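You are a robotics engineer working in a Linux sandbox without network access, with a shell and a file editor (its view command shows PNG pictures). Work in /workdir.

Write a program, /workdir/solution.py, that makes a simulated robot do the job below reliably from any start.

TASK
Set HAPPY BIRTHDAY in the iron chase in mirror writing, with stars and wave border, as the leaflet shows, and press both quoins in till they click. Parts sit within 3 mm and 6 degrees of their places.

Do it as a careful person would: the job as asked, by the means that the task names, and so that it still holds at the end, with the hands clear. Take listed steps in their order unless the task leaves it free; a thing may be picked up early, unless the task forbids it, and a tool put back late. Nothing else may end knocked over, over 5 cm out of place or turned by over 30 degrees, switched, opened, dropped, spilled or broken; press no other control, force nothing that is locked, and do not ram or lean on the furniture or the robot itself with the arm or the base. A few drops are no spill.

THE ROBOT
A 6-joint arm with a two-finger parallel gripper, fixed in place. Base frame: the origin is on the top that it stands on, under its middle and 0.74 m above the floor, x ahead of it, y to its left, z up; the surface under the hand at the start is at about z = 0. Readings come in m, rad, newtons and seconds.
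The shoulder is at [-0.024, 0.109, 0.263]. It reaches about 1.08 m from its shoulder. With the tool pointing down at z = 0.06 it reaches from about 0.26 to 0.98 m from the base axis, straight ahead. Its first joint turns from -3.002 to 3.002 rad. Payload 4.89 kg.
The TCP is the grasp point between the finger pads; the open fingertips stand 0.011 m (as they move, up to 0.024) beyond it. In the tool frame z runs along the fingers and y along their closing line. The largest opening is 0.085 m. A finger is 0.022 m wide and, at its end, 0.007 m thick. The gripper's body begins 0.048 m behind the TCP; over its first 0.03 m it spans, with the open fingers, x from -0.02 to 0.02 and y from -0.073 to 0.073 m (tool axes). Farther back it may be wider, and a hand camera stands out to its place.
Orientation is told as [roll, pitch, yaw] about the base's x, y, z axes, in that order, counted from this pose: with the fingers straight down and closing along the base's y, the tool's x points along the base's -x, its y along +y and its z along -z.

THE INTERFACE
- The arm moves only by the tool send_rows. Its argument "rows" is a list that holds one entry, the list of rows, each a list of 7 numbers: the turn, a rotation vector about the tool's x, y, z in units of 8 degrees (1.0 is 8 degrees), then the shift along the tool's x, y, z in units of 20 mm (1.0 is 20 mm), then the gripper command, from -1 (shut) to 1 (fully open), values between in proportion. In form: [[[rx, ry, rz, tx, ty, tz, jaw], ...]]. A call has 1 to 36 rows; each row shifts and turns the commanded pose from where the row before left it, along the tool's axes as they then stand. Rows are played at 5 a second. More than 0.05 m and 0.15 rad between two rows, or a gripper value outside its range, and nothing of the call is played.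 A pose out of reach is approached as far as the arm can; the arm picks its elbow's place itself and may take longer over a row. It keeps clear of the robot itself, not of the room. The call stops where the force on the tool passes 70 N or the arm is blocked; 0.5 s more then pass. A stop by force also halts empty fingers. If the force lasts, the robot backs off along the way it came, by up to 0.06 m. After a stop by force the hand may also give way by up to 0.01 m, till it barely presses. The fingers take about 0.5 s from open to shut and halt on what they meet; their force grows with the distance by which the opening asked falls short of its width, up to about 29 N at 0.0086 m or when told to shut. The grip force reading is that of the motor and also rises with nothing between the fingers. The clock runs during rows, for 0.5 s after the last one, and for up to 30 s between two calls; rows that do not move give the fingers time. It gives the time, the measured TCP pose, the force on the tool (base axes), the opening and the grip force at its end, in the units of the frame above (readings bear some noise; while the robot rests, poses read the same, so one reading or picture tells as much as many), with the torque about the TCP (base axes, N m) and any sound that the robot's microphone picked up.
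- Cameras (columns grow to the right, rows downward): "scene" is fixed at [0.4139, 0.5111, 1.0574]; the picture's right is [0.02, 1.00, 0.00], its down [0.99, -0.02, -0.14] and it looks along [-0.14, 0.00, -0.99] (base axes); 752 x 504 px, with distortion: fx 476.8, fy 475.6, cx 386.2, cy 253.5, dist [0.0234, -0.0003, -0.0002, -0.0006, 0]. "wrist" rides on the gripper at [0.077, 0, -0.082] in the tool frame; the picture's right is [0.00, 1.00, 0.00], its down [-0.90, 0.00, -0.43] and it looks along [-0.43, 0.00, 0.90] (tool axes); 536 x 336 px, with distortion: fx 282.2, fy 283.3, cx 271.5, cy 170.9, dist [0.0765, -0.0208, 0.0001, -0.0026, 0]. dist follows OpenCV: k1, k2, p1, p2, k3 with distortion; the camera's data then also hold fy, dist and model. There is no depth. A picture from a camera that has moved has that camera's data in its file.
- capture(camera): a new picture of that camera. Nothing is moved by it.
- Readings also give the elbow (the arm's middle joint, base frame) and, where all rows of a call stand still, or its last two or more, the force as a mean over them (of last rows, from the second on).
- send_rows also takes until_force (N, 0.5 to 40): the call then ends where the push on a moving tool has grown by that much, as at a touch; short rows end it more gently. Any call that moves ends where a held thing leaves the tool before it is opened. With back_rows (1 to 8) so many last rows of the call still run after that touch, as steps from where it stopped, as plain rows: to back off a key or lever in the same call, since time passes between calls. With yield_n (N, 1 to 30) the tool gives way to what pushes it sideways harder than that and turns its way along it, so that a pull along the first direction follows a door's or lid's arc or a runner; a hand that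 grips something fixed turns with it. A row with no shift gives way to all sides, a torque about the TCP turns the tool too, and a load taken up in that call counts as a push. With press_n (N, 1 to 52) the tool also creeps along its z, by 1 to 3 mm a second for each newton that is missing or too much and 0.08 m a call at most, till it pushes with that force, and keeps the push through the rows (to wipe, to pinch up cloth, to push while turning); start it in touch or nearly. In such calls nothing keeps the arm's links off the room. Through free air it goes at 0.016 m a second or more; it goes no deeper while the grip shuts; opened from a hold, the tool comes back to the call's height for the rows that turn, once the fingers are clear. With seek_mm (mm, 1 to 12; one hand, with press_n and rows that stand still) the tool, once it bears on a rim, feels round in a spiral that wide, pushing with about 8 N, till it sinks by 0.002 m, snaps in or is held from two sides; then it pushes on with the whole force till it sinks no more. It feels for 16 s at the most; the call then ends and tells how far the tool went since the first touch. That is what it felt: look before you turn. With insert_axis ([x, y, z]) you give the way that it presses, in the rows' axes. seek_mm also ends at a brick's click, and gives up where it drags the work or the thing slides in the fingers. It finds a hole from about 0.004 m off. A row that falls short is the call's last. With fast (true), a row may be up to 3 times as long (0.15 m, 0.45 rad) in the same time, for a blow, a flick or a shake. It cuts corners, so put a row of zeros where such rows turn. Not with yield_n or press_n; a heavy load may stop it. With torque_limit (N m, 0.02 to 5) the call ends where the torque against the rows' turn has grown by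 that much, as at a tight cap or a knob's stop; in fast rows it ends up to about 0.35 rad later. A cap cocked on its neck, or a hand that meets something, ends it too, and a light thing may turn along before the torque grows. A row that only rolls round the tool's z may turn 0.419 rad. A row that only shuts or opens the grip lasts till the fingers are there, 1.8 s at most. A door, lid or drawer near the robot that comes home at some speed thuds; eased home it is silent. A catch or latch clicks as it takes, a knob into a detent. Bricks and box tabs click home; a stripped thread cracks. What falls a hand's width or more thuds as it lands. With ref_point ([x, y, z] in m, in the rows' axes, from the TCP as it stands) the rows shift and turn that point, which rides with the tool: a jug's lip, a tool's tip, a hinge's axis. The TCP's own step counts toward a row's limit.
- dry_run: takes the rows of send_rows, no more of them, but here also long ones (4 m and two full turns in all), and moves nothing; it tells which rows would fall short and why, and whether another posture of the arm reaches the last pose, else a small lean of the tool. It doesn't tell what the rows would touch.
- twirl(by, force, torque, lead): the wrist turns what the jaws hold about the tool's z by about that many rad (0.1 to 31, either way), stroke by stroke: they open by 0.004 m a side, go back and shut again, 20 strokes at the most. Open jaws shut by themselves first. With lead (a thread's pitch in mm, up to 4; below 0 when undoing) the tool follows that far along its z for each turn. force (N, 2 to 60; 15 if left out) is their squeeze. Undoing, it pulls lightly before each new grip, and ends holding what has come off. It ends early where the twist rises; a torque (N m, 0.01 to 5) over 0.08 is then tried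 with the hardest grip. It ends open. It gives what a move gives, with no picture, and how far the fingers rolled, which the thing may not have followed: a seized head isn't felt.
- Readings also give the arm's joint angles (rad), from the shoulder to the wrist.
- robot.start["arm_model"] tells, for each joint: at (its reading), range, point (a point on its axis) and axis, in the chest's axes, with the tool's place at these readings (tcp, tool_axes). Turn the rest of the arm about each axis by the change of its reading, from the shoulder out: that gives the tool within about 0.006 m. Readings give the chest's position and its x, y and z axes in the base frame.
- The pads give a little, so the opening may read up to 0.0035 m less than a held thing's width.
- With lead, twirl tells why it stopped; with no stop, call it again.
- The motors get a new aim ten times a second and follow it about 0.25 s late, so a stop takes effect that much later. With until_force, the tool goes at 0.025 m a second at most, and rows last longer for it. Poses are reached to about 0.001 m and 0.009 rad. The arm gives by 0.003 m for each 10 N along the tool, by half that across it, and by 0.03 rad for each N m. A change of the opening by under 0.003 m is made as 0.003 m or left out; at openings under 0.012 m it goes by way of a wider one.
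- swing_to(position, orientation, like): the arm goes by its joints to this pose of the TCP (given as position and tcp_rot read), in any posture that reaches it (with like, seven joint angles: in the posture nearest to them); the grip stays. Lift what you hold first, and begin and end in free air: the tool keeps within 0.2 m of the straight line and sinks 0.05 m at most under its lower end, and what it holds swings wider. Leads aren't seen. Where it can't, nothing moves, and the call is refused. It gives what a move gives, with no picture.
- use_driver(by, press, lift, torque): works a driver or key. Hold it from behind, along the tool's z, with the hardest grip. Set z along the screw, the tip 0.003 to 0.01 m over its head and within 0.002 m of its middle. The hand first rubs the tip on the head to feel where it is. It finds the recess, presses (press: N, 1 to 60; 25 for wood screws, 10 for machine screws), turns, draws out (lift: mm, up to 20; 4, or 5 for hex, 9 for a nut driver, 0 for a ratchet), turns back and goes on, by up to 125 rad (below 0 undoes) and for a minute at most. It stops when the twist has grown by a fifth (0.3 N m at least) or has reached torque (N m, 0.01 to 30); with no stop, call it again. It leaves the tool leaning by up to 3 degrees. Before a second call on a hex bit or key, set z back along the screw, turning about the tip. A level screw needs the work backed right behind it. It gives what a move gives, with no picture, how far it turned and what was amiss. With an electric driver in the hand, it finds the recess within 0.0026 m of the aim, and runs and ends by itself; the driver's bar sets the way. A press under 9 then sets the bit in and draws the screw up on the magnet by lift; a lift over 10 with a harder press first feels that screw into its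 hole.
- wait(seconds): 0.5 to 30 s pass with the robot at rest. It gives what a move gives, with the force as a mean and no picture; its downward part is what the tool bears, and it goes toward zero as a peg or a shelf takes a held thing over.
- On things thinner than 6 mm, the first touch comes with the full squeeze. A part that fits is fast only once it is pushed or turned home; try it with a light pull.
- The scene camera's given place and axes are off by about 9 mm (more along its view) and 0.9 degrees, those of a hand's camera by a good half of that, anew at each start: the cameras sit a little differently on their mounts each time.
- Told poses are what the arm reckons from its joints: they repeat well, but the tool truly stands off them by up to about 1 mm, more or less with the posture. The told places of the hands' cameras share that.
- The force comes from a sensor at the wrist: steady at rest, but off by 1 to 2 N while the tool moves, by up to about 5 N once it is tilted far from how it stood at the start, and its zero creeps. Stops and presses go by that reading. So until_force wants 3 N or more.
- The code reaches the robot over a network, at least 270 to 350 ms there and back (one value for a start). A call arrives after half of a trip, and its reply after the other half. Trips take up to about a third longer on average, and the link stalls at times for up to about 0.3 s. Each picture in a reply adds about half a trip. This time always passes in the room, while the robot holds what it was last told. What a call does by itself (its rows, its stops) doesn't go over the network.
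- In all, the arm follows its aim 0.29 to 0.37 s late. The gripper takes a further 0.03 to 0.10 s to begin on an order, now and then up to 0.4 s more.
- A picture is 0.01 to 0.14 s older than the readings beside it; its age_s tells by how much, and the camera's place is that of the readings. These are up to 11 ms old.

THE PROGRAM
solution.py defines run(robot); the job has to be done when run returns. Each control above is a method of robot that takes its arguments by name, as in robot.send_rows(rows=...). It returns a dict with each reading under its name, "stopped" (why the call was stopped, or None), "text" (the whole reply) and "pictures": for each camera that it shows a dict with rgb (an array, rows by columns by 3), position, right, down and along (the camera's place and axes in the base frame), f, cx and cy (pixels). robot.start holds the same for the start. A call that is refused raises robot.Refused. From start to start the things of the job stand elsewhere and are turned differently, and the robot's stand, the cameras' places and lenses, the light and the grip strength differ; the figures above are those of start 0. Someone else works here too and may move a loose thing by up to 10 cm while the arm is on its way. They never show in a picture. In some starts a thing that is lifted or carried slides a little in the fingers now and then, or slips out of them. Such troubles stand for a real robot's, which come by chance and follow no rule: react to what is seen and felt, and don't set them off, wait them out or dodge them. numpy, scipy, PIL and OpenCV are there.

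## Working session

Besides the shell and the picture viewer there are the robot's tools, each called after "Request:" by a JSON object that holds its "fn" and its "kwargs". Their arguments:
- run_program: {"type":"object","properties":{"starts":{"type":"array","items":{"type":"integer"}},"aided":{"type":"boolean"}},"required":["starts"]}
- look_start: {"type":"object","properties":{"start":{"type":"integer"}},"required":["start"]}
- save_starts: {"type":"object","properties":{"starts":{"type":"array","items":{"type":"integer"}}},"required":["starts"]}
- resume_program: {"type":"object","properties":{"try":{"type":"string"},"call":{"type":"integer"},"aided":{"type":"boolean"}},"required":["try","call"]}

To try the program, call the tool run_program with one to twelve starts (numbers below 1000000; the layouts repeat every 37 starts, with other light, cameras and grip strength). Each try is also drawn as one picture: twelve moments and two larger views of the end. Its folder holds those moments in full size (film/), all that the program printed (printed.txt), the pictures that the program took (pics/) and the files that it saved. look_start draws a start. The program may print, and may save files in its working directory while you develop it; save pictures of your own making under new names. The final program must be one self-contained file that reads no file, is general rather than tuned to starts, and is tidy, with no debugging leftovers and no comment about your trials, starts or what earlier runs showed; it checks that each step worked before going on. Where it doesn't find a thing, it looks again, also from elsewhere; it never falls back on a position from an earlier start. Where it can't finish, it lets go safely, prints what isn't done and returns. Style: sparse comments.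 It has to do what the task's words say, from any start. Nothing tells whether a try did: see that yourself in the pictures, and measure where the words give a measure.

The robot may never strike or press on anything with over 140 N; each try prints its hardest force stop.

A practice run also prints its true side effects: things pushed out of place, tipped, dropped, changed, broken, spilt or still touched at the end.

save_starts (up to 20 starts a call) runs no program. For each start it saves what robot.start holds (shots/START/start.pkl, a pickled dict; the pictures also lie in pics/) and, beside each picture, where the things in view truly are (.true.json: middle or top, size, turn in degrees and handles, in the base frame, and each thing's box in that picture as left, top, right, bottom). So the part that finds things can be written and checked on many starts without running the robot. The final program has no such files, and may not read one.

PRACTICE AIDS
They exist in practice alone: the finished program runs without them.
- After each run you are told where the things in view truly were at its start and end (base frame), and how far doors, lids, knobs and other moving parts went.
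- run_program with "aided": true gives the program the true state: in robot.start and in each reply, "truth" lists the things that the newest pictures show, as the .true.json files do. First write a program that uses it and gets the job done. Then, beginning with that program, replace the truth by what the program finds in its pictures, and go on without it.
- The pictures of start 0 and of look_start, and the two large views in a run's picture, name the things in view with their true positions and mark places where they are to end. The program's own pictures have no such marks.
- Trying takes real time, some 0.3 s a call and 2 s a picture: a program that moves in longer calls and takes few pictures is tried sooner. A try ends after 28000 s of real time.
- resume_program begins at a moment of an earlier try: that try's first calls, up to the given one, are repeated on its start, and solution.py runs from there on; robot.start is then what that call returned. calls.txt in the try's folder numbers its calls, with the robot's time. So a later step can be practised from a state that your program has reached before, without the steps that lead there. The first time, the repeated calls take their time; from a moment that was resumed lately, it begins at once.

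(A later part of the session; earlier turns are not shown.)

```bash
cd /workdir && cat src/a_base.py src/b_arm.py
```

```text
"""Sets HAPPY BIRTHDAY in the chase, with stars and wave border, and locks it with both quoins."""
from functools import cache, cached_property
from itertools import islice

import cv2
import numpy as np
from scipy.ndimage import gaussian_filter1d, map_coordinates, minimum_filter1d
from scipy.spatial.transform import Rotation

MM = 1e-3
DEG = np.pi / 180
EX, EY, EZ = np.eye(3)
DOWN = np.diag([-1.0, 1.0, -1.0])
inv = np.linalg.inv
norm = np.linalg.norm

BOARD_HALF = np.array([370, 145, 4.5]) * MM
CHASE_HALF = np.array([100.6, 84, 9.5]) * MM
LEAFLET_SLOPE = 60 * DEG
TRAVEL_FLOOR = 0.05


class Trouble(Exception):
    """A step did not work out."""


def turn(axis, angle):
    return Rotation.from_rotvec(np.asarray(axis, float) * angle).as_matrix()


def pose(R=np.eye(3), p=(0, 0, 0)):
    T = np.eye(4)
    T[:3, :3], T[:3, 3] = R, p
    return T


def shifted(T, d):
    return pose(T[:3, :3], T[:3, 3] + d)


def twist(x):
    return pose(Rotation.from_rotvec(x[:3]).as_matrix(), x[3:])


def untwist(T):
    return np.r_[Rotation.from_matrix(T[:3, :3]).as_rotvec(), T[:3, 3]]


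def apply(T, P):
    return np.asarray(P) @ T[:3, :3].T + T[:3, 3]


def unit(v):
    return v / np.maximum(norm(v, axis=-1, keepdims=True), 1e-12)


def align(a, b):
    """The least rotation that takes direction a to direction b."""
    axis = np.cross(a + 1e-9 * EX, b)
    return turn(unit(axis), np.arctan2(norm(axis), a @ b))


def lattice(*axes):
    return np.stack(np.meshgrid(*axes, indexing="ij"), -1).reshape(-1, len(axes))


def corners(half):
    return lattice(*[(-h, h) for h in half])


def box(low, high, frame=np.eye(4)):
    """A box as the pose of its middle and its half sizes."""
    return frame @ pose(p=np.add(low, high) / 2), np.subtract(high, low) / 2


def box_distance(body, P):
    T, half = body
    d = np.abs((P - T[:3, 3]) @ T[:3, :3]) - half
    return norm(np.maximum(d, 0), axis=-1) + np.minimum(d.max(-1), 0)


def fingertip(opening):
    """How far the fingertips stand beyond the TCP."""
    return np.sqrt(0.0575 ** 2 - (opening / 2 - 0.0057) ** 2) - 0.033


def hand_balls(opening):
    """The hand as balls (x, y, z, radius) in the tool frame; the camera comes last."""
    y, z = opening / 2 / MM, fingertip(opening) / MM
    finger = np.vstack([
        lattice(np.linspace(-11, 11, 5), (y, y + 7), (z, z - 6), (0,)),
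        lattice((-7.5, 0, 7.5), (y + 3.5,), z - np.array([4, 10, 16, 23, 30]), (3.7,)),
        *[lattice((-7.5, 0, 7.5), (y + 2.8 + back / 2,), (z - back,), (3.7,)) for back in (9, 16, 23, 30, 37)],
        lattice((-7, 7), (y + 9,), (z - 37,), (7,)),
        lattice((-12, 12), (y + 8,), (z - 46,), (8,)),
        lattice((-8, 8), (y + 25,), (z - 51,), (8,)),
        lattice((-6, 6), (y / 2 + 43,), (z / 2 - 61,), (9,)),
        lattice((-6, 6), (60,), (-73 - y / 3,), (10,)),
        lattice((-8, 8), (y / 2 + 14,), (z / 2 - 62,), (13,))])
    body = np.vstack([
        lattice((0,), (-22, 0, 22), (-78,), (24,)),
        lattice((0,), (0,), (-115, -145, -175, -205), (43,)),
        lattice((-43,), (-7, 7), (-90, -108), (13,)),
        [(55, 0, -108, 12), (82, 0, -93, 25)]])
    return np.vstack([finger, finger * (1, -1, 1, 1), body]) * MM


class Kinematics:
    """Closed-form model of the arm in its elbow-up posture."""

    WRIST, FOREARM, UPPER_ARM = np.s_[:7], np.s_[4:14], np.s_[14:22]
    RADII = np.array([50] * 7 + [46] * 4 + [58] * 3 + [62] * 8 + [22] * 10) * MM

    def __init__(self, start):
        model = start["arm_model"]
        point, side = np.array(model["point"]), np.array(model["axis"][1])
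        tool_z = np.array(model["tool_axes"])[2]
        self.origin = start["chest position"] + point[0]
        self.upper = norm(np.cross(point[3] - point[1], side))
        self.fore = norm(np.cross(point[4] - point[3], side))
        self.offset = (point[6] - point[0]) @ side
        self.neck = norm(np.cross(point[5] - point[6], tool_z))
        self.hand = (model["tcp"] - point[5]) @ tool_z
        self.limits = np.delete(model["range"], 2, 0) + [
            (0.1, -0.1), (0.1, -0.1), (0.25, -0.1), (0.1, -0.1), (3.4, -0.3), (0.06, -0.06)]

    def solve(self, T):
        """Joint angles, whether they are allowed, and the links as balls, for a stack of poses."""
        z = T[:, :3, 2]
        wrist = T[:, :3, 3] - self.hand * z - self.origin
        reach = np.hypot(wrist[:, 0], wrist[:, 1])
        q1 = np.arctan2(wrist[:, 1], wrist[:, 0]) - np.arcsin(np.minimum(self.offset / reach, 1))
        ahead = np.c_[np.cos(q1), np.sin(q1), 0 * q1]
        side = np.cross(EZ, ahead)
        neck = unit(np.cross(side, z))
        knuckle = wrist + self.neck * neck - self.offset * side
        r, h = (knuckle * ahead).sum(1), knuckle[:, 2]
        bend = (r * r + h * h - self.upper ** 2 - self.fore ** 2) / (2 * self.upper * self.fore)
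        q3 = np.arccos(np.clip(bend, -1, 1))
        q2 = np.arctan2(r, h) - np.arctan2(self.fore * np.sin(q3), self.upper + self.fore * np.cos(q3))
        q4 = q2 + q3 - np.arctan2(neck[:, 2], -(neck * ahead).sum(1))
        q5 = np.arccos(np.clip((side * z).sum(1), -1, 1))
        q6 = np.arctan2(-(T[:, :3, 1] * neck).sum(1), (T[:, :3, 0] * neck).sum(1))
        q = np.c_[q1, q2, q3, q4, q5, q6]
        allowed = ((q > self.limits[:, 0]) & (q < self.limits[:, 1])).all(1) & (r > 0.08)
        elbow = self.upper * (ahead * np.sin(q2)[:, None] + EZ * np.cos(q2)[:, None])
        links = [wrist, wrist - 0.02 * z, wrist + 0.05 * neck]
        links += [knuckle + s * side for s in (self.offset, 0.09, 0.04, -0.01)]
        links += [knuckle + s * (elbow - knuckle) for s in (0.15, 0.35, 0.55, 0.75, 0.88, 1)]
        links += [elbow + 0.07 * side] + [s * elbow + 0.145 * side for s in (0, 0.2, 0.4, 0.6, 0.7, 0.8, 0.9, 1)]
        links += [elbow + 0.205 * side + 0.04 * (ahead * np.cos(a) + EZ * np.sin(a)) for a in np.arange(10) * 36 * DEG]
        return q, allowed, np.stack(links, 1) + self.origin

    def forward(self, q):
        """The tool's poses for a stack of joint angles."""
        q1, q2, q3, q4, q5, q6 = q.T[..., None]
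        ahead = EX * np.cos(q1) + EY * np.sin(q1)
        side = np.cross(EZ, ahead)
        knuckle = sum(length * (ahead * np.sin(a) + EZ * np.cos(a)) for length, a in ((self.upper, q2), (self.fore, q2 + q3)))
        neck = EZ * np.sin(q2 + q3 - q4) - ahead * np.cos(q2 + q3 - q4)
        z = side * np.cos(q5) + np.cross(neck, side) * np.sin(q5)
        x = neck * np.cos(q6) + np.cross(z, neck) * np.sin(q6)
        T = np.tile(np.eye(4), (len(q), 1, 1))
        T[:, :3] = np.stack([x, np.cross(z, x), z, self.origin + knuckle + self.offset * side - self.neck * neck + self.hand * z], -1)
        return T

    def with_last_joint(self, T, q6):
        now = self.solve(T)[0][:, 5]
        return T @ np.array([pose(turn(EZ, a)) for a in q6 - now])


class Arm:
    """Moves the hand, and keeps it and the links off the stand and the boxes in self.room."""

    STAND = [box((-0.13, -0.226, 0), (0.156, 0.116, 0.106)), box((-0.125, -0.217, 0), (-0.051, -0.143, 1))]

    def __init__(self, robot):
        self.robot, self.state = robot, robot.start
        self.model = Kinematics(robot.start)
        self.aim = self.tool
        self.jaw = self.opening
        self.load = np.zeros((0, 4))
        self.room, self.shunned, self.clicks = [], [], 0

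    @property
    def tool(self):
        return pose(Rotation.from_euler("xyz", self.state["tcp_rot"]).as_matrix() @ DOWN, self.state["position"])

    @property
    def opening(self):
        return self.state["opening"]

    def follow(self, path, jaw=None, **options):
        """Plays the poses as rows; gives the reason for a stop, or None."""
        if jaw is not None:
            self.jaw = jaw
        command = float(np.clip(self.jaw / 0.0425 - 1, -1, 1))
        for i in range(0, len(path), 36):
            chain = [self.aim, *path[i:i + 36]]
            steps = [untwist(inv(a) @ b) for a, b in zip(chain, chain[1:])]
            rows = [[*map(float, s[:3] / (8 * DEG)), *map(float, s[3:] / 0.02), command] for s in steps]
            self.state = self.robot.send_rows(rows=[rows], **options)
            self.clicks += any(sound in str(self.state.get("heard")) for sound in ("snap", "click"))
            stopped = self.state["stopped"] or ("out of reach" if "out of reach" in self.state["text"] else None)
            if stopped and "row's line" in stopped:
                self.aim = self.nearest_on(chain)
            elif stopped or "press_n" in options:
                self.aim = self.tool
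            else:
                self.aim = chain[-1]
            if stopped:
                return stopped
        return None

    def nearest_on(self, chain):
        here, spots = self.tool[:3, 3], []
        for a, b in zip(chain, chain[1:]):
            d = b[:3, 3] - a[:3, 3]
            spots.append(shifted(a, d * np.clip((here - a[:3, 3]) @ d / max(d @ d, 1e-12), 0, 1)))
        return min(spots, key=lambda T: norm(T[:3, 3] - here))

    @staticmethod
    def line(start, end, step=0.03):
        spin = Rotation.from_matrix(start[:3, :3].T @ end[:3, :3]).as_rotvec()
        d = end[:3, 3] - start[:3, 3]
        n = int(max(norm(d) / step, norm(spin) / 0.13)) + 1
        return [pose(start[:3, :3] @ turn(spin, s), start[:3, 3] + d * s) for s in np.arange(1, n + 1) / n]

    def move(self, goal, step=0.03, jaw=None, **options):
        return self.follow(self.line(self.aim, goal, step), jaw, **options)

    def grip(self, opening):
        self.follow([self.aim] * 2, opening)

    def clearance(self, poses, opening, boxes=(), floor=0.0, load=None):
        """The least gap of hand, load and links to their surroundings for each pose; -1 out of reach."""
        poses, model = np.asarray(poses), self.model
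        q, allowed, links = model.solve(poses)
        balls = hand_balls(opening) if load is None else np.vstack([load, hand_balls(opening)])
        gap = np.full(len(poses), -1.0)
        if not allowed.any():
            return gap
        poses, q, links = poses[allowed], q[allowed], links[allowed]
        hand = balls[:, :3] @ poses[:, :3, :3].transpose(0, 2, 1) + poses[:, None, :3, 3]
        P, radius = np.concatenate([hand, links], 1), np.r_[balls[:, 3], model.RADII]
        gaps = [(P[..., 2] - radius).min(1) - floor]
        low, high = P.min(0) - radius[:, None] - 0.03, P.max(0) + radius[:, None] + 0.03
        for T, half in [*self.STAND, *self.room, *boxes]:
            extent = np.abs(T[:3, :3]) @ half
            near = ((low < T[:3, 3] + extent) & (high > T[:3, 3] - extent)).all(1)
            if near.any():
                gaps.append((box_distance((T, half), P[:, near]) - radius[near]).min(1))
        end = np.s_[len(balls) - 13:len(balls) + model.WRIST.stop]
        gaps.append((norm(P[:, :end.stop, :2] - model.origin[:2], axis=-1) - radius[:end.stop]).min(1) - 0.07)
        for mine, others in ((np.s_[len(balls) - 1:len(balls)], model.FOREARM), (end, model.UPPER_ARM)):
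            apart = norm(P[:, mine, None] - links[:, None, others], axis=-1) - radius[mine, None] - model.RADII[others]
            gaps.append(apart.min((1, 2)))
        gaps += [0.2 * (norm(q - failed, axis=1) - 0.08) for failed in self.shunned]
        gap[allowed] = np.min(gaps, 0)
        return gap

    def shun(self, T):
        """Keeps later plans away from a pose that did not work out."""
        self.shunned.append(self.model.solve(T[None])[0][0])

    def sweep(self, start, end):
        """A path round the base on which the last joint turns evenly and so stays in its range."""
        q6 = self.model.solve(np.array([start, end]))[0][:, 5]
        a, b = (T[:3, 3] - self.model.origin * (1, 1, 0) for T in (start, end))
        tilt = Rotation.from_matrix(align(start[:3, 2], end[:3, 2])).as_rotvec()
        n = int(max(norm(b - a) / 0.04, np.hypot(norm(tilt), q6[1] - q6[0]) / 0.13)) + 1
        while True:
            s = np.arange(n + 1)[:, None] / n
            places = a + (b - a) * s
            places[:, :2] = unit(places[:, :2]) * (norm(a[:2]) * (1 - s) + norm(b[:2]) * s) + self.model.origin[:2]
            path = np.array([pose(turn(tilt, t) @ start[:3, :3], p) for t, p in zip(s, places)])
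            path = self.model.with_last_joint(path, q6[0] + (q6[1] - q6[0]) * s[:, 0])
            steps = np.array([untwist(inv(p) @ q) for p, q in zip(path, path[1:])])
            excess = max(norm(steps[:, :3], axis=1).max() / 0.145, norm(steps[:, 3:], axis=1).max() / 0.045)
            if excess < 1 or n > 200:
                return list(path[1:])
            n = int(n * min(excess, 2)) + 1

    def swing(self, a, b):
        """A path on which all joints turn evenly."""
        n = int(np.abs(b - a) @ (1, 1, 1, 1, 1, 1) / 0.14 + np.abs(b - a) @ (1, 0.9, 0.5, 0.3, 0.3, 0) / 0.06) + 1
        return list(self.model.forward(np.linspace(a, b, n + 1)[1:]))

    def explore(self, goal, passable):
        """Grows trees of joint angles from both ends till they meet; gives the shortened path, or None."""
        chance, ends = np.random.default_rng(len(self.shunned)), self.model.solve(np.array([self.aim, goal]))[0]
        low, high = np.clip([ends.min(0) - 0.7, ends.max(0) + 0.7], *self.model.limits.T)
        trees = [[[q]] for q in ends]

        def linked(a, b):
            path = np.array([self.model.forward(a[None])[0], *self.swing(a, b)])
            return np.abs(np.diff(self.model.solve(path)[0], axis=0)).max() < 0.2 and passable(path)

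        def nearest(tree, q):
            return min(tree, key=lambda branch: norm(branch[-1] - q))

        for k in range(500):
            wish = chance.uniform(low, high)
            branch = nearest(trees[k % 2], wish)
            q = branch[-1] + (wish - branch[-1]) * min(chance.uniform(0.1, 0.8) / norm(wish - branch[-1]), 1)
            if not linked(branch[-1], q):
                continue
            trees[k % 2].append([*branch, q])
            head, tail = (nearest(tree, q) for tree in trees)
            if linked(head[-1], tail[-1]):
                stops, path = head + tail[::-1], []
                while len(stops) > 1:
                    far = next((i for i in range(len(stops) - 1, 1, -1) if linked(stops[0], stops[i])), 1)
                    path, stops = path + self.swing(stops[0], stops[far]), stops[far:]
                return path
        return None

    def route(self, goal, boxes=()):
        opening = max(self.opening, self.jaw)
        needed = min(0.008, self.clearance([goal], opening, boxes, TRAVEL_FLOOR, self.load)[0] - 0.001)

        def passable(path):
            """Free all along, or getting freer and freer from a tight start."""
            gap = self.clearance(path, opening, boxes, TRAVEL_FLOOR, self.load)
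            return gap[-1] > -1 and (gap > np.minimum(np.maximum.accumulate(gap) - 0.0005, needed)).all()

        if needed > -1:
            for rise in (0, 0.015, 0.04, 0.09):
                stops = [self.aim, *[shifted(T, EZ * rise) for T in (self.aim, goal) if rise], goal]
                path = [T for a, b in zip(stops, stops[1:]) for T in self.sweep(a, b)]
                if passable([self.aim, *path]):
                    return path
            path = self.explore(goal, passable)
            if path:
                return path
        self.shun(goal)
        raise Trouble("no free path")

    def travel(self, goal, boxes=(), jaw=None):
        """Goes through free air; there the commanded pose is the measured one, whatever earlier pushes left."""
        if jaw is not None:
            self.jaw = jaw
        for _ in range(3):
            path = [self.aim, *self.route(goal, boxes)]
            stopped = self.follow(path[1:])
            if stopped:
                if "left the tool" not in stopped:
                    self.back_out(path, "blocked" in stopped)
                raise Trouble(stopped)
            miss = untwist(inv(self.aim) @ self.tool)
            if norm(miss[3:]) < 0.003:
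                self.aim = self.aim @ twist(0.15 * miss)
                return
            log("short", miss)
            self.follow([self.aim] * 2)
            self.aim = self.tool
        raise Trouble("the arm fell short")

    def back_out(self, path, blocked):
        """Goes a little way back along a path on which the arm was stopped."""
        k = np.argmin([norm(untwist(inv(T) @ self.tool) * (0.3, 0.3, 0.3, 1, 1, 1)) for T in path])
        log("BACK OUT", self.state["text"][:400], np.array(self.state["joint angles"]).tolist())
        self.shun(path[min(k + 1, len(path) - 1)])
        self.follow(self.line(self.aim, path[max(k - 1, 0)]) + path[max(k - 3, 0):max(k - 1, 0)][::-1])
        if blocked:
            self.room[1:] = [(T, half + 0.005) for T, half in self.room[1:]]

    def effort(self, poses):
        """Roughly the seconds that it takes to get to each pose."""
        q = self.model.solve(np.array([self.aim, *poses]))[0]
        return (np.abs(q[1:] - q[0]) * (2, 1, 1, 1.2, 1.2, 1.4)).max(1)
```

```bash
cd /workdir && cat src/c_view.py src/d_bench.py
```

```text
class Optics:
    """What is learnt about the wrist camera: its error on the mount and its colour cast."""

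    def __init__(self):
        self.error = np.eye(4)
        self.bench, self.board, self.board_green = 0.0, 0.6, 0.0


class View:
    """A picture with its camera and its colour maps."""

    def __init__(self, picture, optics, hand=None):
        self.optics = optics
        axes = Rotation.from_matrix(np.c_[picture["right"], picture["down"], picture["along"]])
        self.told = pose(axes.as_matrix(), picture["position"])
        self.focal = np.array([picture["f"], picture.get("fy", picture["f"])])
        self.centre = np.array([picture["cx"], picture["cy"]])
        self.lens = np.array(picture.get("dist", np.zeros(5)), float)
        self.rgb = picture["rgb"]
        logs = np.log(self.smoothed() + 5)
        self.hue = logs[..., 0] - logs[..., 2]
        self.green = logs[..., 1] - (logs[..., 0] + logs[..., 2]) / 2
        self.light = logs[..., :2].mean(-1)
        self.free = np.zeros(self.hue.shape, np.uint8)
        self.free[3:-3, 3:-3] = 1
        if hand is not None:
            self.hide(*hand)

    def smoothed(self):
        return cv2.GaussianBlur(self.rgb.astype(np.float32), (0, 0), 0.7)

    @property
    def camera(self):
        return self.told @ self.optics.error

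    @cached_property
    def warmth(self):
        """Ink is below 0, the bench 0, the board 1, type wood about 2 and brass above 3."""
        return (self.hue - self.optics.bench) / (self.optics.board - self.optics.bench)

    @cached_property
    def ink(self):
        return -np.clip(self.warmth, -1.2, 1.8)

    @cached_property
    def lettering(self):
        """Marks ink in such a way that a letter's slits show, whether they are lit or in deep shadow."""
        red, _, blue = cv2.split(self.smoothed())
        return blue - red * np.exp(0.3 * self.optics.bench - 1.3 * self.optics.board)

    @cached_property
    def solid(self):
        """Marks wood and brass; linear in the colours, so that its steps lie on the edges whatever the shading."""
        red, green, blue = cv2.split(self.smoothed())
        excess = (red + green) / 2 - np.exp(1.1 * self.optics.board) * blue
        peak = cv2.GaussianBlur(cv2.dilate(cv2.GaussianBlur(excess, (0, 0), 1), np.ones((9, 9))), (0, 0), 2)
        return np.clip(excess / np.maximum(peak, cv2.GaussianBlur(0.3 * red + 1, (0, 0), 3)), -0.8, 1)

    def hide(self, tool, opening, load=()):
        """Marks the pixels that the fingers and their load cover."""
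        half, tip = opening / 2, fingertip(opening)
        shapes = [(load[:, None, :3] + corners([0.004] * 3)).reshape(-1, 3)] if len(load) else []
        for side in (1, -1):
            pad = lattice((-0.012, 0.012), (side * (half - 0.001), side * (half + 0.009)), (tip + 0.001, tip - 0.04))
            root = lattice((-0.021, 0.021), (side * (half - 0.002), side * (half + 0.04)), (tip - 0.036, tip - 0.05))
            shapes += [pad, root]
        for points in shapes:
            outline = cv2.convexHull(self.project(apply(tool, points), 3).astype(np.int32))
            cv2.fillConvexPoly(self.free, outline, 0)

    def project(self, P, limit=1.3):
        X = apply(inv(self.camera), P)
        xy = X[..., :2] / np.maximum(X[..., 2:], 1e-3)
        x, y = xy[..., 0], xy[..., 1]
        r = np.minimum(x * x + y * y, 1.7)
        k1, k2, p1, p2, k3 = self.lens
        gain = 1 + r * (k1 + r * (k2 + r * k3))
        x, y = np.clip(x, -limit, limit), np.clip(y, -limit, limit)
        bent = np.stack([x * gain + 2 * p1 * x * y + p2 * (r + 2 * x * x),
                         y * gain + 2 * p2 * x * y + p1 * (r + 2 * y * y)], -1)
        return bent * self.focal + self.centre

    @staticmethod
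    def pick(image, uv):
        flat = np.reshape(uv, (-1, 2))
        return map_coordinates(image, flat.T[::-1], np.float32, order=1).reshape(uv.shape[:-1])

    def sees(self, P, boxes=()):
        """Which points are in the picture, and behind neither the fingers nor one of the boxes."""
        seen = self.pick(self.free, self.project(P)) > 0.99
        for T, half in boxes:
            eye = apply(inv(T), self.camera[:3, 3])
            ray = apply(inv(T), P) - eye + 1e-12
            a, b = (-half - eye) / ray, (half - eye) / ray
            enter, leave = np.minimum(a, b).max(-1), np.maximum(a, b).min(-1)
            seen &= (enter > leave) | (enter > 1) | (leave < 0)
        return seen

    def match(self, image, P, tangent, outward, reach, signed=True):
        """Seeks a falling step across each edge point: offset (px), strength, and px per metre of motion."""
        camera = self.camera
        ray = P - camera[:3, 3]
        across = unit(np.cross(tangent, ray))
        across *= np.sign((across * outward).sum(1))[:, None]
        uv = self.project(P)
        along = unit(self.project(P + 1e-4 * tangent) - uv)
        normal = along[:, ::-1] * (1, -1)
        gain = ((self.project(P + 1e-4 * across) - uv) * normal).sum(1, keepdims=True) / 1e-4
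        normal *= np.sign(gain)
        steps = np.arange(-2 * np.ceil(reach) - 4, 2 * np.ceil(reach) + 5) / 2
        spots = uv[:, None] + steps[:, None] * normal[:, None]
        profile = sum(self.pick(image, spots + s * along[:, None]) for s in (-1, 0, 1)) / 3
        slope = -2 * gaussian_filter1d(profile, 1.2, order=1, mode="nearest")
        clear = minimum_filter1d(self.pick(self.free, spots), 9) > 0.99
        slope = (slope if signed else np.abs(slope)) * clear
        best = (slope * np.exp(-0.7 * (steps / reach) ** 2))[:, 3:-3].argmax(1) + 3
        a, b, c = (slope[np.arange(len(P)), best + k] for k in (-1, 0, 1))
        offset = steps[best] + np.clip((c - a) / np.maximum(2 * b - a - c, 1e-6) / 4, -0.5, 0.5)
        return offset, np.maximum(b, 0), across * np.abs(gain)


class Outline:
    """Points on the edges of a model, each with the two faces that meet there."""

    def __init__(self, edges, spacing, creases=np.inf):
        rows, self.creases = [], creases
        for start, end, outward, face, other in edges:
            d = np.subtract(end, start)
            n = round(norm(d) / spacing)
            rows += [(start + d * (i + 0.5) / n, unit(d), outward, face, other) for i in range(n)]
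        self.rows = np.array(rows, float)

    @classmethod
    def of_prism(cls, profile, length, spacing):
        """The silhouette edges of an anticlockwise (x, z) profile drawn out along y."""
        V = np.insert(np.array(profile, float), 1, 0, axis=1)
        normals = unit(np.cross(EY, np.roll(V, -1, 0) - V))
        edges, end = [], EY * length / 2
        for i, (a, b) in enumerate(zip(V, np.roll(V, -1, 0))):
            edges.append((a - end, a + end, normals[i] + normals[i - 1], normals[i], normals[i - 1]))
            edges += [(a + s * end, b + s * end, normals[i] + s * EY, normals[i], s * EY) for s in (1, -1)]
        return cls(edges, spacing)

    @classmethod
    def of_box(cls, half, spacing):
        return cls.of_prism(rectangle(-half[0], half[0], -half[2], half[2]), 2 * half[1], spacing)

    @classmethod
    def of_figures(cls, figures, height, spacing, sunk=False):
        """The outlines of figures, flat or sunk into a top, that have their inside on the left."""
        edges = []
        for figure in figures:
            V = np.c_[figure, np.full(len(figure), height)]
            for a, b in zip(V, np.roll(V, -1, 0)):
                outward = unit(np.cross(b - a, EZ))
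                edges.append((a, b, outward, EZ, -outward * sunk))
        return cls(edges, spacing, 0.35)

    def visible(self, T, view, boxes=()):
        P, directions = apply(T, self.rows[:, 0]), self.rows[:, 1:] @ T[:3, :3].T
        facing = (directions[:, 2:] * unit(view.camera[:3, 3] - P)[:, None]).sum(-1)
        flat = ~self.rows[:, 4].any(1)
        keep = np.where(flat, facing[:, 0] > 0.3, (facing.prod(1) < 0) | (facing.min(1) > self.creases))
        keep &= view.sees(P, boxes)
        return P[keep], directions[keep, 0], directions[keep, 1]


def rectangle(x0, x1, y0, y1):
    return np.array([(x0, y0), (x1, y0), (x1, y1), (x0, y1)], float)


def edge_terms(view, image, outline, T, reach, faint, boxes=(), signed=True):
    """Offsets, weights and their slopes for a twist of the body about its middle and of the camera."""
    P, tangent, outward = outline.visible(T, view, boxes)
    if not len(P):
        return np.zeros(0), np.zeros(0), np.zeros((0, 12))
    offset, strength, g = view.match(image, P, tangent, outward, reach, signed)
    weight = np.minimum(strength / faint, 1) ** 2 / (1 + (offset / (0.5 + 0.35 * reach)) ** 2) ** 2
    R, eye = view.camera[:3, :3], view.camera[:3, 3]
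    return offset, weight, np.c_[np.cross(P - T[:3, 3], g), g, -np.cross(P - eye, g) @ R, -g @ R]


def unbiased(offset, weight, J):
    """Blur makes a closed outline look a little fat or thin; this takes that part out of its terms."""
    share = weight / (weight.sum() + 2)
    return offset - share @ offset, weight, J - share @ J


def nudged(T, x):
    return pose(twist(x)[:3, :3] @ T[:3, :3], T[:3, 3] + x[3:])


def departure(T, start):
    """The nudge that takes start to T."""
    return np.r_[Rotation.from_matrix(T[:3, :3] @ start[:3, :3].T).as_rotvec(), T[:3, 3] - start[:3, 3]]


def normal_equations(terms, slack=0.4 * MM):
    """One picture's least squares; its camera, in the last three columns, may be off by about slack."""
    offset, weight, J = (np.concatenate(column) for column in zip(*terms))
    H, b = J.T @ (J * weight[:, None]), J.T @ (weight * offset)
    K = H[:, -3:] @ inv(H[-3:, -3:] + np.eye(3) / slack ** 2)
    return H - K @ H[-3:], b - K @ b[-3:]


def mosaic(views, name, P, boxes=()):
    """What each view's map of that name shows at the points; NaN where it does not see them."""
    return np.array([np.where(v.sees(P, boxes), v.pick(getattr(v, name), v.project(P)), np.nan) for v in views])


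def mean_seen(stack):
    return np.nansum(stack, 0) / np.maximum(np.isfinite(stack).sum(0), 1)


class Body:
    """A rigid thing's pose, with the pictures that show it and the number and share of edge points found in them."""

    LOOSE = (0.3, 0.3, 0.3, 0.01, 0.01, 0.01)
    FLAT = (1e-5, 1e-5, 0.3, 0.02, 0.02, 1e-6)

    def __init__(self, T, half, views=()):
        self.pose, self.half, self.views = T, half, list(views)
        self.flat, self.support, self.edges = False, 0.0, 0.0

    @property
    def place(self):
        return self.pose[:3, 3]

    @property
    def box(self):
        return self.pose, self.half

    def terms(self, view, reach, boxes):
        raise NotImplementedError

    def fit(self, reaches, spread=None, axes=np.eye(3), boxes=()):
        """Draws the model onto the edges; spread tells how far it may turn about and shift along the axes."""
        root = np.kron(np.eye(2), axes) / (spread or (self.FLAT if self.flat else self.LOOSE))
        start, stiffness = self.pose, root @ root.T
        for reach in reaches:
            H, b, weights = stiffness, -stiffness @ departure(self.pose, start), np.zeros(0)
            for view in self.views:
                terms = self.terms(view, reach, boxes)
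                dH, db = normal_equations(terms, 0.4 * MM if len(self.views) > 1 else 1e-6)
                H, b, weights = H + dH[:6, :6], b + db[:6], np.r_[weights, terms[-1][1]]
            self.pose = nudged(self.pose, np.linalg.solve(H, b))
            self.support, self.edges = weights.sum(), weights.sum() / max(len(weights), 25)
        return self


def calibrate(views, optics, bodies, reaches):
    """Fits the bodies and the camera's mount together."""
    spread = [s for body in bodies for s in (body.FLAT if body.flat else body.LOOSE)] + [0.01] * 3 + [0.005] * 3
    stiffness, n = 1 / np.square(spread), 6 * len(bodies)
    for reach in reaches:
        H, b = np.diag(stiffness), -stiffness * np.r_[np.zeros(n), untwist(optics.error)]
        for view in views:
            terms = []
            for k, body in enumerate(bodies):
                if view in body.views:
                    for offset, weight, J in body.terms(view, reach, [other.box for other in bodies[k + 1:k + 2]]):
                        terms.append((offset, weight, np.c_[np.kron(np.eye(len(bodies))[k], J[:, :6]), J[:, 6:]]))
            dH, db = normal_equations(terms)
            H, b = H + dH / max(reach / 4, 1) ** 2, b + db / max(reach / 4, 1) ** 2
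        x = np.linalg.solve(H, b)
        optics.error = optics.error @ twist(x[n:])
        for body, nudge in zip(bodies, x.reshape(-1, 6)):
            body.pose = nudged(body.pose, nudge)


CHANNELS = [rectangle(-78.5, 78.5, *span) * MM for span in ((27.4, 62.3), (-24.4, 10.6), (-59.3, -40.4))]
LABEL = rectangle(-25.2, 25.2, -78.4, -67) * MM
DEPTH = 10.5 * MM
FLOOR = CHASE_HALF[2] - DEPTH


class Board(Body):
    OUTLINE = Outline.of_box(BOARD_HALF, 0.008)

    def __init__(self, T):
        super().__init__(T, BOARD_HALF)
        self.flat = True

    def terms(self, view, reach, boxes):
        return [edge_terms(view, np.clip(view.warmth, -0.2, 1.2), self.OUTLINE, self.pose, reach, 0.15, boxes)]


class Leaflet(Body):
    """y runs up the sheet, which leans back beside the board."""

    OUTLINE = Outline.of_figures([rectangle(-0.21, 0.21, -0.15, 0.15)], 0, 0.008)

    def __init__(self, board, x=0.0, views=()):
        foot = board @ pose(turn(EX, LEAFLET_SLOPE), (x, 0.173, 0.005 - BOARD_HALF[2]))
        super().__init__(foot @ pose(p=(0, 0.15, 0)), np.array([0.21, 0.15, 0]), views)
        self.flat = True

    def terms(self, view, reach, boxes):
        return [edge_terms(view, view.light, self.OUTLINE, self.pose, reach, 0.08, boxes)]

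    @property
    def box(self):
        side, front = (0.003, 0.001) if self.edges > 0.3 else (0.05, 0.003)
        return box(-self.half - (side, 0, 0.1), self.half + (side, 0.005, front), self.pose)


class Chase(Body):
    """x runs along the channels and y away from the foot."""

    OUTLINE = Outline.of_box(CHASE_HALF, 0.004)
    LABEL = Outline.of_figures([LABEL], CHASE_HALF[2], 0.003)
    RIMS = Outline.of_figures(CHANNELS, CHASE_HALF[2], 0.004, sunk=True)

    def __init__(self, T, views):
        super().__init__(T, CHASE_HALF, views)

    def terms(self, view, reach, boxes):
        return [edge_terms(view, view.green, self.LABEL, self.pose, reach, 0.03, boxes),
                edge_terms(view, view.light, self.OUTLINE, self.pose, reach, 0.04, boxes, signed=False),
                edge_terms(view, view.light, self.RIMS, self.pose, reach, 0.04, boxes, signed=False)]

    def ends_seen(self, boxes):
        """The share found of the edges across the channels, which alone fix the place along them."""
        found = np.zeros(0)
        for view in self.views:
            for _, weight, J in self.terms(view, 2, boxes):
                found = np.r_[found, weight[np.abs(unit(J[:, 3:6]) @ self.pose[:3, 1]) < 0.01]]
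        return found.sum() / max(len(found), 10)

    @property
    def bars(self):
        """The floor and the bars round the channels as boxes."""
        x, y, z = CHASE_HALF
        end = CHANNELS[0][:, 0].max()
        edges = np.unique([-y, y, *np.concatenate(CHANNELS)[:, 1]]).reshape(-1, 2)
        spans = [(-x, x, *edge) for edge in edges] + [(-x, -end, -y, y), (end, x, -y, y)]
        return [box(-CHASE_HALF, (x, y, FLOOR), self.pose)] + [
            box((x0, y0, -z), (x1, y1, z), self.pose) for x0, x1, y0, y1 in spans]


def grid(x, y, step):
    xs, ys = np.arange(*x, step), np.arange(*y, step)
    return lattice(xs, ys, (0,)).reshape(len(xs), len(ys), 3)


def pattern_search(layers, step, size, angles):
    """For each angle the best score and cell; layers pair a map with a pattern as a function of x and y."""
    square, found = grid(*[(-size, size + step / 2)] * 2, step), []
    for angle in angles:
        x, y, _ = np.moveaxis(square @ turn(EZ, angle), -1, 0)
        score = sum(cv2.filter2D(np.float32(image), -1, np.float32(pattern(x, y)), borderType=cv2.BORDER_CONSTANT)
                    for image, pattern in layers)
        found.append((score.max(), angle, np.unravel_index(score.argmax(), score.shape)))
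    return sorted(found, reverse=True)


def find_board(picture):
    """The board's pose from the scene picture: x points away from the robot, y toward the leaflet."""
    view, step = View(picture, Optics()), 0.006
    P = grid((-0.8, 1.2), (-1.2, 1.2), step) + EZ * 2 * BOARD_HALF[2]
    wood = np.clip((mean_seen(mosaic([view], "hue", P)) - 0.25) / 0.1, 0, 1)

    def pattern(x, y):
        outside = np.maximum(np.abs(x) - BOARD_HALF[0], np.abs(y) - BOARD_HALF[1])
        return np.clip(-outside / step, -1, 1) * (np.abs(outside) < 0.04)

    _, angle, cell = pattern_search([(wood, pattern)], step, 0.48, np.arange(0, 180, 2) * DEG)[0]
    backward = turn(EZ, angle)[:, 0] @ P[cell] < 0
    return pose(turn(EZ, angle + np.pi * backward), P[cell] - EZ * BOARD_HALF[2])


def find_leaflet(views, board):
    fits = [Leaflet(board, x, views).fit((10, 8, 5, 3, 2)) for x in np.arange(-0.06, 0.07, 0.012)]
    best = max(fits, key=lambda fit: fit.support)
    return best if best.edges > 0.3 else Leaflet(board)


def room_boxes(board, leaflet, margin=0.0):
    """The leaflet, the shelf and the walls."""
    bench = board @ pose(p=-EZ * BOARD_HALF[2])
    boxes = [leaflet.box, box((-2, 0.07, 0.535), (1, 0.5, 0.57), bench),
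             box((-2, 0.39, 0), (1, 0.6, 1), bench), box((0.62, -1, 0), (0.8, 1, 1), bench)]
    return [(T, half + margin) for T, half in boxes]


def learn_colours(views, optics, board):
    on_board = apply(board, grid((-0.33, 0.33), (-0.11, 0.11), 0.01))
    on_bench = apply(board, grid((-0.2, 0.45), (-0.3, -0.19), 0.01))
    optics.board = np.nanpercentile(mosaic(views, "hue", on_board), 65)
    optics.board_green = np.nanmedian(mosaic(views, "green", on_board))
    optics.bench = np.nanmedian(mosaic(views, "hue", on_bench))


def find_chase(views, board, boxes=()):
    step = 0.002
    P = apply(board, grid((-0.4, 0.4), (-0.34, 0.16), step) + EZ * (BOARD_HALF[2] + 2 * CHASE_HALF[2]))
    yellow = mean_seen(mosaic(views, "green", P))
    yellow = np.clip((yellow - np.median(yellow)) / 0.15, 0, 1)
    cold = np.clip(2 - 3 * mean_seen(mosaic(views, "warmth", P)), -1, 1)

    def inside(x, y, figure, margin=0.0):
        (x0, y0), (x1, y1) = figure.min(0) - margin, figure.max(0) + margin
        return 1.0 * ((x > x0) & (x < x1) & (y > y0) & (y < y1))

    def label(x, y):
        return 4 * (3 * inside(x, y, LABEL) - inside(x, y, LABEL, 0.008))

    def iron(x, y):
        return 0.1 * (inside(x, y, corners(CHASE_HALF[:2])) - inside(x, y, LABEL))

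    found = pattern_search([(yellow, label), (cold, iron)], step, 0.134, np.arange(0, 360, 3) * DEG)
    fits = []
    for _, angle, cell in found[:5]:
        start = pose(board[:3, :3] @ turn(EZ, angle), P[cell] - EZ * CHASE_HALF[2])
        fits.append(Chase(start, views).fit((8, 8, 6, 4, 3, 2), [0.05] * 3 + [0.01, 0.01, 0.004], boxes=boxes))
    return max(fits, key=lambda fit: fit.edges)
```

```bash
cd /workdir && cat src/e_parts.py
```

```text
# Width of each block (mm), then the figures of its mirrored face (0.1 mm); holes run clockwise.
FACES = {
    "*": (21, "0,85 -22,23 -89,21 -39,-20 -55,-85 0,-50 55,-85 39,-20 89,21 22,23"),
    "A": (18, "46,146 -46,146 -73,-146 -20,-146 -16,-104 16,-104 20,-146 73,-146", "0,75 12,-53 -12,-53"),
    "B": (17, "67,146 -15,146 -48,130 -62,90 -60,45 -44,17 -62,-10 -68,-60 -60,-115 -25,-146 67,-146",
          "-8,38 -8,98 14,98 14,38", "-9,-96 -9,-14 15,-14 15,-96"),
    "D": (17, "68,146 -20,146 -52,130 -68,90 -68,-90 -52,-130 -20,-146 68,-146", "-13,-96 -13,96 13,96 13,-96"),
    "E": (15, "56,146 -54,146 -54,88 -2,88 -2,31 -51,31 -51,-25 -2,-25 -2,-92 -56,-92 -56,-146 56,-146"),
    "H": (18, "68,146 13,146 13,44 -13,44 -13,146 -68,146 -68,-146 -13,-146 -13,-20 13,-20 13,-146 68,-146"),
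    "I": (12, "25,146 -25,146 -25,-146 25,-146"),
    "N": (18, "69,146 9,146 -8,60 -15,146 -69,146 -69,-146 -12,-146 7,-60 12,-146 69,-146"),
    "P": (19, "68,146 -15,146 -50,128 -67,85 -67,25 -50,-15 -18,-32 15,-32 15,-146 68,-146",
          "-11,23 -11,93 13,93 13,23"),
    "R": (20, "68,146 -20,146 -54,127 -68,85 -66,35 -47,6 -64,-25 -64,-146 -8,-146 -8,-20 11,-20 11,-146 68,-146",
          "-10,42 -10,92 9,92 9,42"),
    "S": (19, "0,150 -45,133 -66,95 -66,64 -14,64 -8,92 10,92 10,62 -55,-5 -68,-50 -62,-110 -35,-143 5,-150 "
              "48,-132 66,-90 66,-36 11,-36 8,-92 -14,-92 -12,-48 52,20 66,70 60,115 35,143"),
    "T": (15, "60,146 -60,146 -60,90 -26,90 -26,-146 26,-146 26,90 60,90"),
    "Y": (20, "69,146 19,146 0,62 -19,146 -69,146 -24,-45 -24,-146 24,-146 24,-45 69,146")}
SYMMETRIC = ("I", "N", "S")
QUOIN_PROFILE = np.array([(-5.5, -11), (5.5, -11), (9, -3.5), (9, 11), (-9, 11), (-9, -3.5)]) * MM
RELIEF = 2 * MM


class Kind:
    """A sort of part, standing upright: x runs along its channel and y across it."""

    def __init__(self, name, size, figures=(), profile=None):
        self.name, self.half = name, np.array(size) * MM / 2
        x, y, z = self.half
        self.wooden = profile is None
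        if self.wooden:
            profile = rectangle(-x, x, -z, z - RELIEF)
        self.flank = profile[profile[:, 0] > x - 1e-6, 1]
        self.blank = Kind(name, size) if figures else self
        self.outline = Outline.of_prism(profile, 2 * y, 0.002 if x < 0.05 else 0.003)
        self.glyph = Outline.of_figures(figures, z, 0.0015) if figures else None
        if figures:
            self.face = grid((0.0008 - x, x - 0.0005), (0.001 - y, y - 0.0007), 0.0008)
            self.face += EZ * z - self.face.mean((0, 1))
            fine = np.zeros(np.array(self.face.shape[:2]) * 8, np.float32)
            spots = [((f - self.face[0, 0, :2]) / 0.0001 + 3.5)[:, ::-1].round().astype(np.int32) for f in figures]
            cv2.fillPoly(fine, spots, 1)
            self.stamp = cv2.resize(cv2.GaussianBlur(fine, (0, 0), 6), None, None, 1 / 8, 1 / 8, cv2.INTER_AREA)


def parse_figure(text):
    return np.array([point.split(",") for point in text.split()], float) * MM / 10


def wave_figure():
    x = np.linspace(-74, 74, 73)
    lower = np.c_[x, 3.5 * np.sin(x * np.pi * 6 / 74) - 2.1] * MM
    return np.vstack([lower, -lower])


TYPE = {name: Kind(name, (width, 34, 23), [*map(parse_figure, faces)]) for name, (width, *faces) in FACES.items()}
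UNREAD = [Kind("?", (width, 34, 23)) for width in (12, 15, 17.5, 20)]
QUOIN = Kind("quoin", (18, 34, 22), profile=QUOIN_PROFILE)
WAVE = Kind("wave", (156, 17, 23), [wave_figure()])
CLUTTER = Kind("clutter", (30, 30, 26))


class Part(Body):
    def __init__(self, kind, T, views=()):
        super().__init__(T, kind.half, views)
        self.kind, self.sure, self.staged = kind, False, False

    def terms(self, view, reach, boxes):
        shape = unbiased(*edge_terms(view, view.solid, self.kind.outline, self.pose, reach, 0.15, boxes))
        if not self.kind.glyph:
            return [shape]
        face = unbiased(*edge_terms(view, view.ink, self.kind.glyph, self.pose, reach, 0.25, boxes))
        return [(shape[0], 0.4 * shape[1], shape[2]), face]

    @property
    def certain(self):
        return self.sure and (self.flat or len(self.views) > 2)

    @property
    def up(self):
        """The part's own axis that points most nearly upward."""
        row = self.pose[2, :3]
        return np.sign(row) * (np.arange(3) == np.abs(row).argmax())

    @property
    def facing(self):
        """How squarely the best picture looks at the top face."""
        return max(unit(view.camera[:3, 3] - self.place) @ self.pose[:3, 2] for view in self.views)

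    def shown(self):
        """Whether the pictures bear the pose out."""
        if self.kind.glyph and self.facing > 0.55:
            return self.likeness() > 0.75
        return Part(self.kind.blank, self.pose, self.views).fit((2,), [1e-5] * 6).edges > 0.25

    def agreement(self):
        """The share of edges that lie where they should, forgiving each picture a slight shift."""
        singles = [Part(self.kind, self.pose, [view]) for view in self.views]
        return np.mean([part.fit((2, 1.5, 1), [1e-4] * 3 + [5e-4] * 3).edges for part in singles])

    def likeness(self, name="ink", region=np.s_[:, :]):
        """How well the face in the pictures' map of that name matches this kind's."""
        P, scores = apply(self.pose, self.kind.face[region]), [(0, 1e-6)]
        for view in self.views:
            ray = view.camera[:3, 3] - self.place
            facing, seen = unit(ray) @ self.pose[:3, 2], view.sees(P)
            if facing > 0.45 and seen.sum() > 0.7 * min(seen.size, 1200):
                pair = view.pick(getattr(view, name), view.project(P))[seen], self.kind.stamp[region][seen]
                scores.append((np.prod([unit(a - a.mean()) for a in pair], 0).sum(), (facing / norm(ray)) ** 4))
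        return np.average([s for s, _ in scores], weights=[w for _, w in scores])

    def fine_likeness(self):
        return self.likeness("lettering", np.s_[1:-1, 1:-1])

    def inked(self):
        """1 if the pictures show ink on the top face, -1 if they show it bare, else 0."""
        x, y, z = self.half
        P = apply(self.pose, lattice(np.linspace(-x, x, 24)[4:-4], np.linspace(-y, y, 14)[3:-3], (z - 0.001,)))
        shares = []
        for view in self.views if self.kind.wooden else ():
            facing, seen = unit(view.camera[:3, 3] - self.place) @ self.pose[:3, 2], view.sees(P)
            if facing > 0.4 and seen.mean() > 0.6:
                shares.append(np.mean(view.pick(view.warmth, view.project(P))[seen] < 0.8))
        return np.clip(np.mean(shares) / 0.08 - 1, -1, 1) if shares else 0


def best_views(views, point, boxes, count=5):
    """Near views that show the point, from directions as different as can be."""
    around = point + corners((0.015, 0.015, 0.008))
    rays = {v: v.camera[:3, 3] - point for v in views if v.sees(around).sum() > 6 and v.sees(point[None] + EZ * 0.005, boxes)[0]}
    chosen = []
    while rays and len(chosen) < count:
        def worth(v):
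            novelty = min([norm(unit(rays[v]) - unit(c.camera[:3, 3] - point)) for c in chosen] + [0.5])
            return (novelty + 0.15) * unit(rays[v])[2] ** (1 if chosen else 3) / norm(rays[v]) ** 2
        chosen.append(max(rays, key=worth))
        del rays[chosen[-1]]
    return chosen


def read_face(views, T, angles):
    """The block that best matches the pictures near the pose T, turned about its z by one of the angles."""
    guesses = {}
    square = grid((-0.028, 0.0281), (-0.028, 0.0281), 0.0008) + EZ * 0.0115
    for view in sorted(views, key=lambda v: -unit(v.camera[:3, 3] - T[:3, 3]) @ T[:3, 2])[:2]:
        for angle in angles:
            R = T[:3, :3] @ turn(EZ, angle)
            P = square @ R.T + T[:3, 3]
            image = view.pick(view.ink, view.project(P))
            for kind in TYPE.values():
                scores = cv2.matchTemplate(image, kind.stamp, cv2.TM_CCOEFF_NORMED)
                cell = np.unravel_index(scores.argmax(), scores.shape)
                if scores[cell] > guesses.get((kind, view), (-1,))[0]:
                    guesses[kind, view] = scores[cell], kind, pose(R, P[cell] - R @ kind.face[0, 0])
    guesses = sorted(guesses.values(), key=lambda guess: -guess[0])[:4]
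    return proofread(max((Part(kind, T, views).fit((6, 5, 4, 3, 2, 2)) for _, kind, T in guesses), key=Part.likeness))


def proofread(part):
    """Tries every letter, either way round, in the part's place."""
    rivals = [Part(kind, part.pose @ pose(turn(EZ, a)), part.views) for kind in TYPE.values() for a in (0, np.pi)]
    rivals = [rival.fit((3, 2, 2)) for rival in sorted(rivals, key=Part.fine_likeness)[-5:]]
    *others, best = sorted(rivals, key=Part.fine_likeness)
    others = [other.fine_likeness() for other in others if other.kind is not best.kind or other.kind.name not in SYMMETRIC]
    plain = best.likeness() > 0.75 and best.fine_likeness() > max(max(others) + 0.03, 0.8)
    best.sure = plain and (best.facing > 0.8 or len(best.views) > 2)
    return best
```

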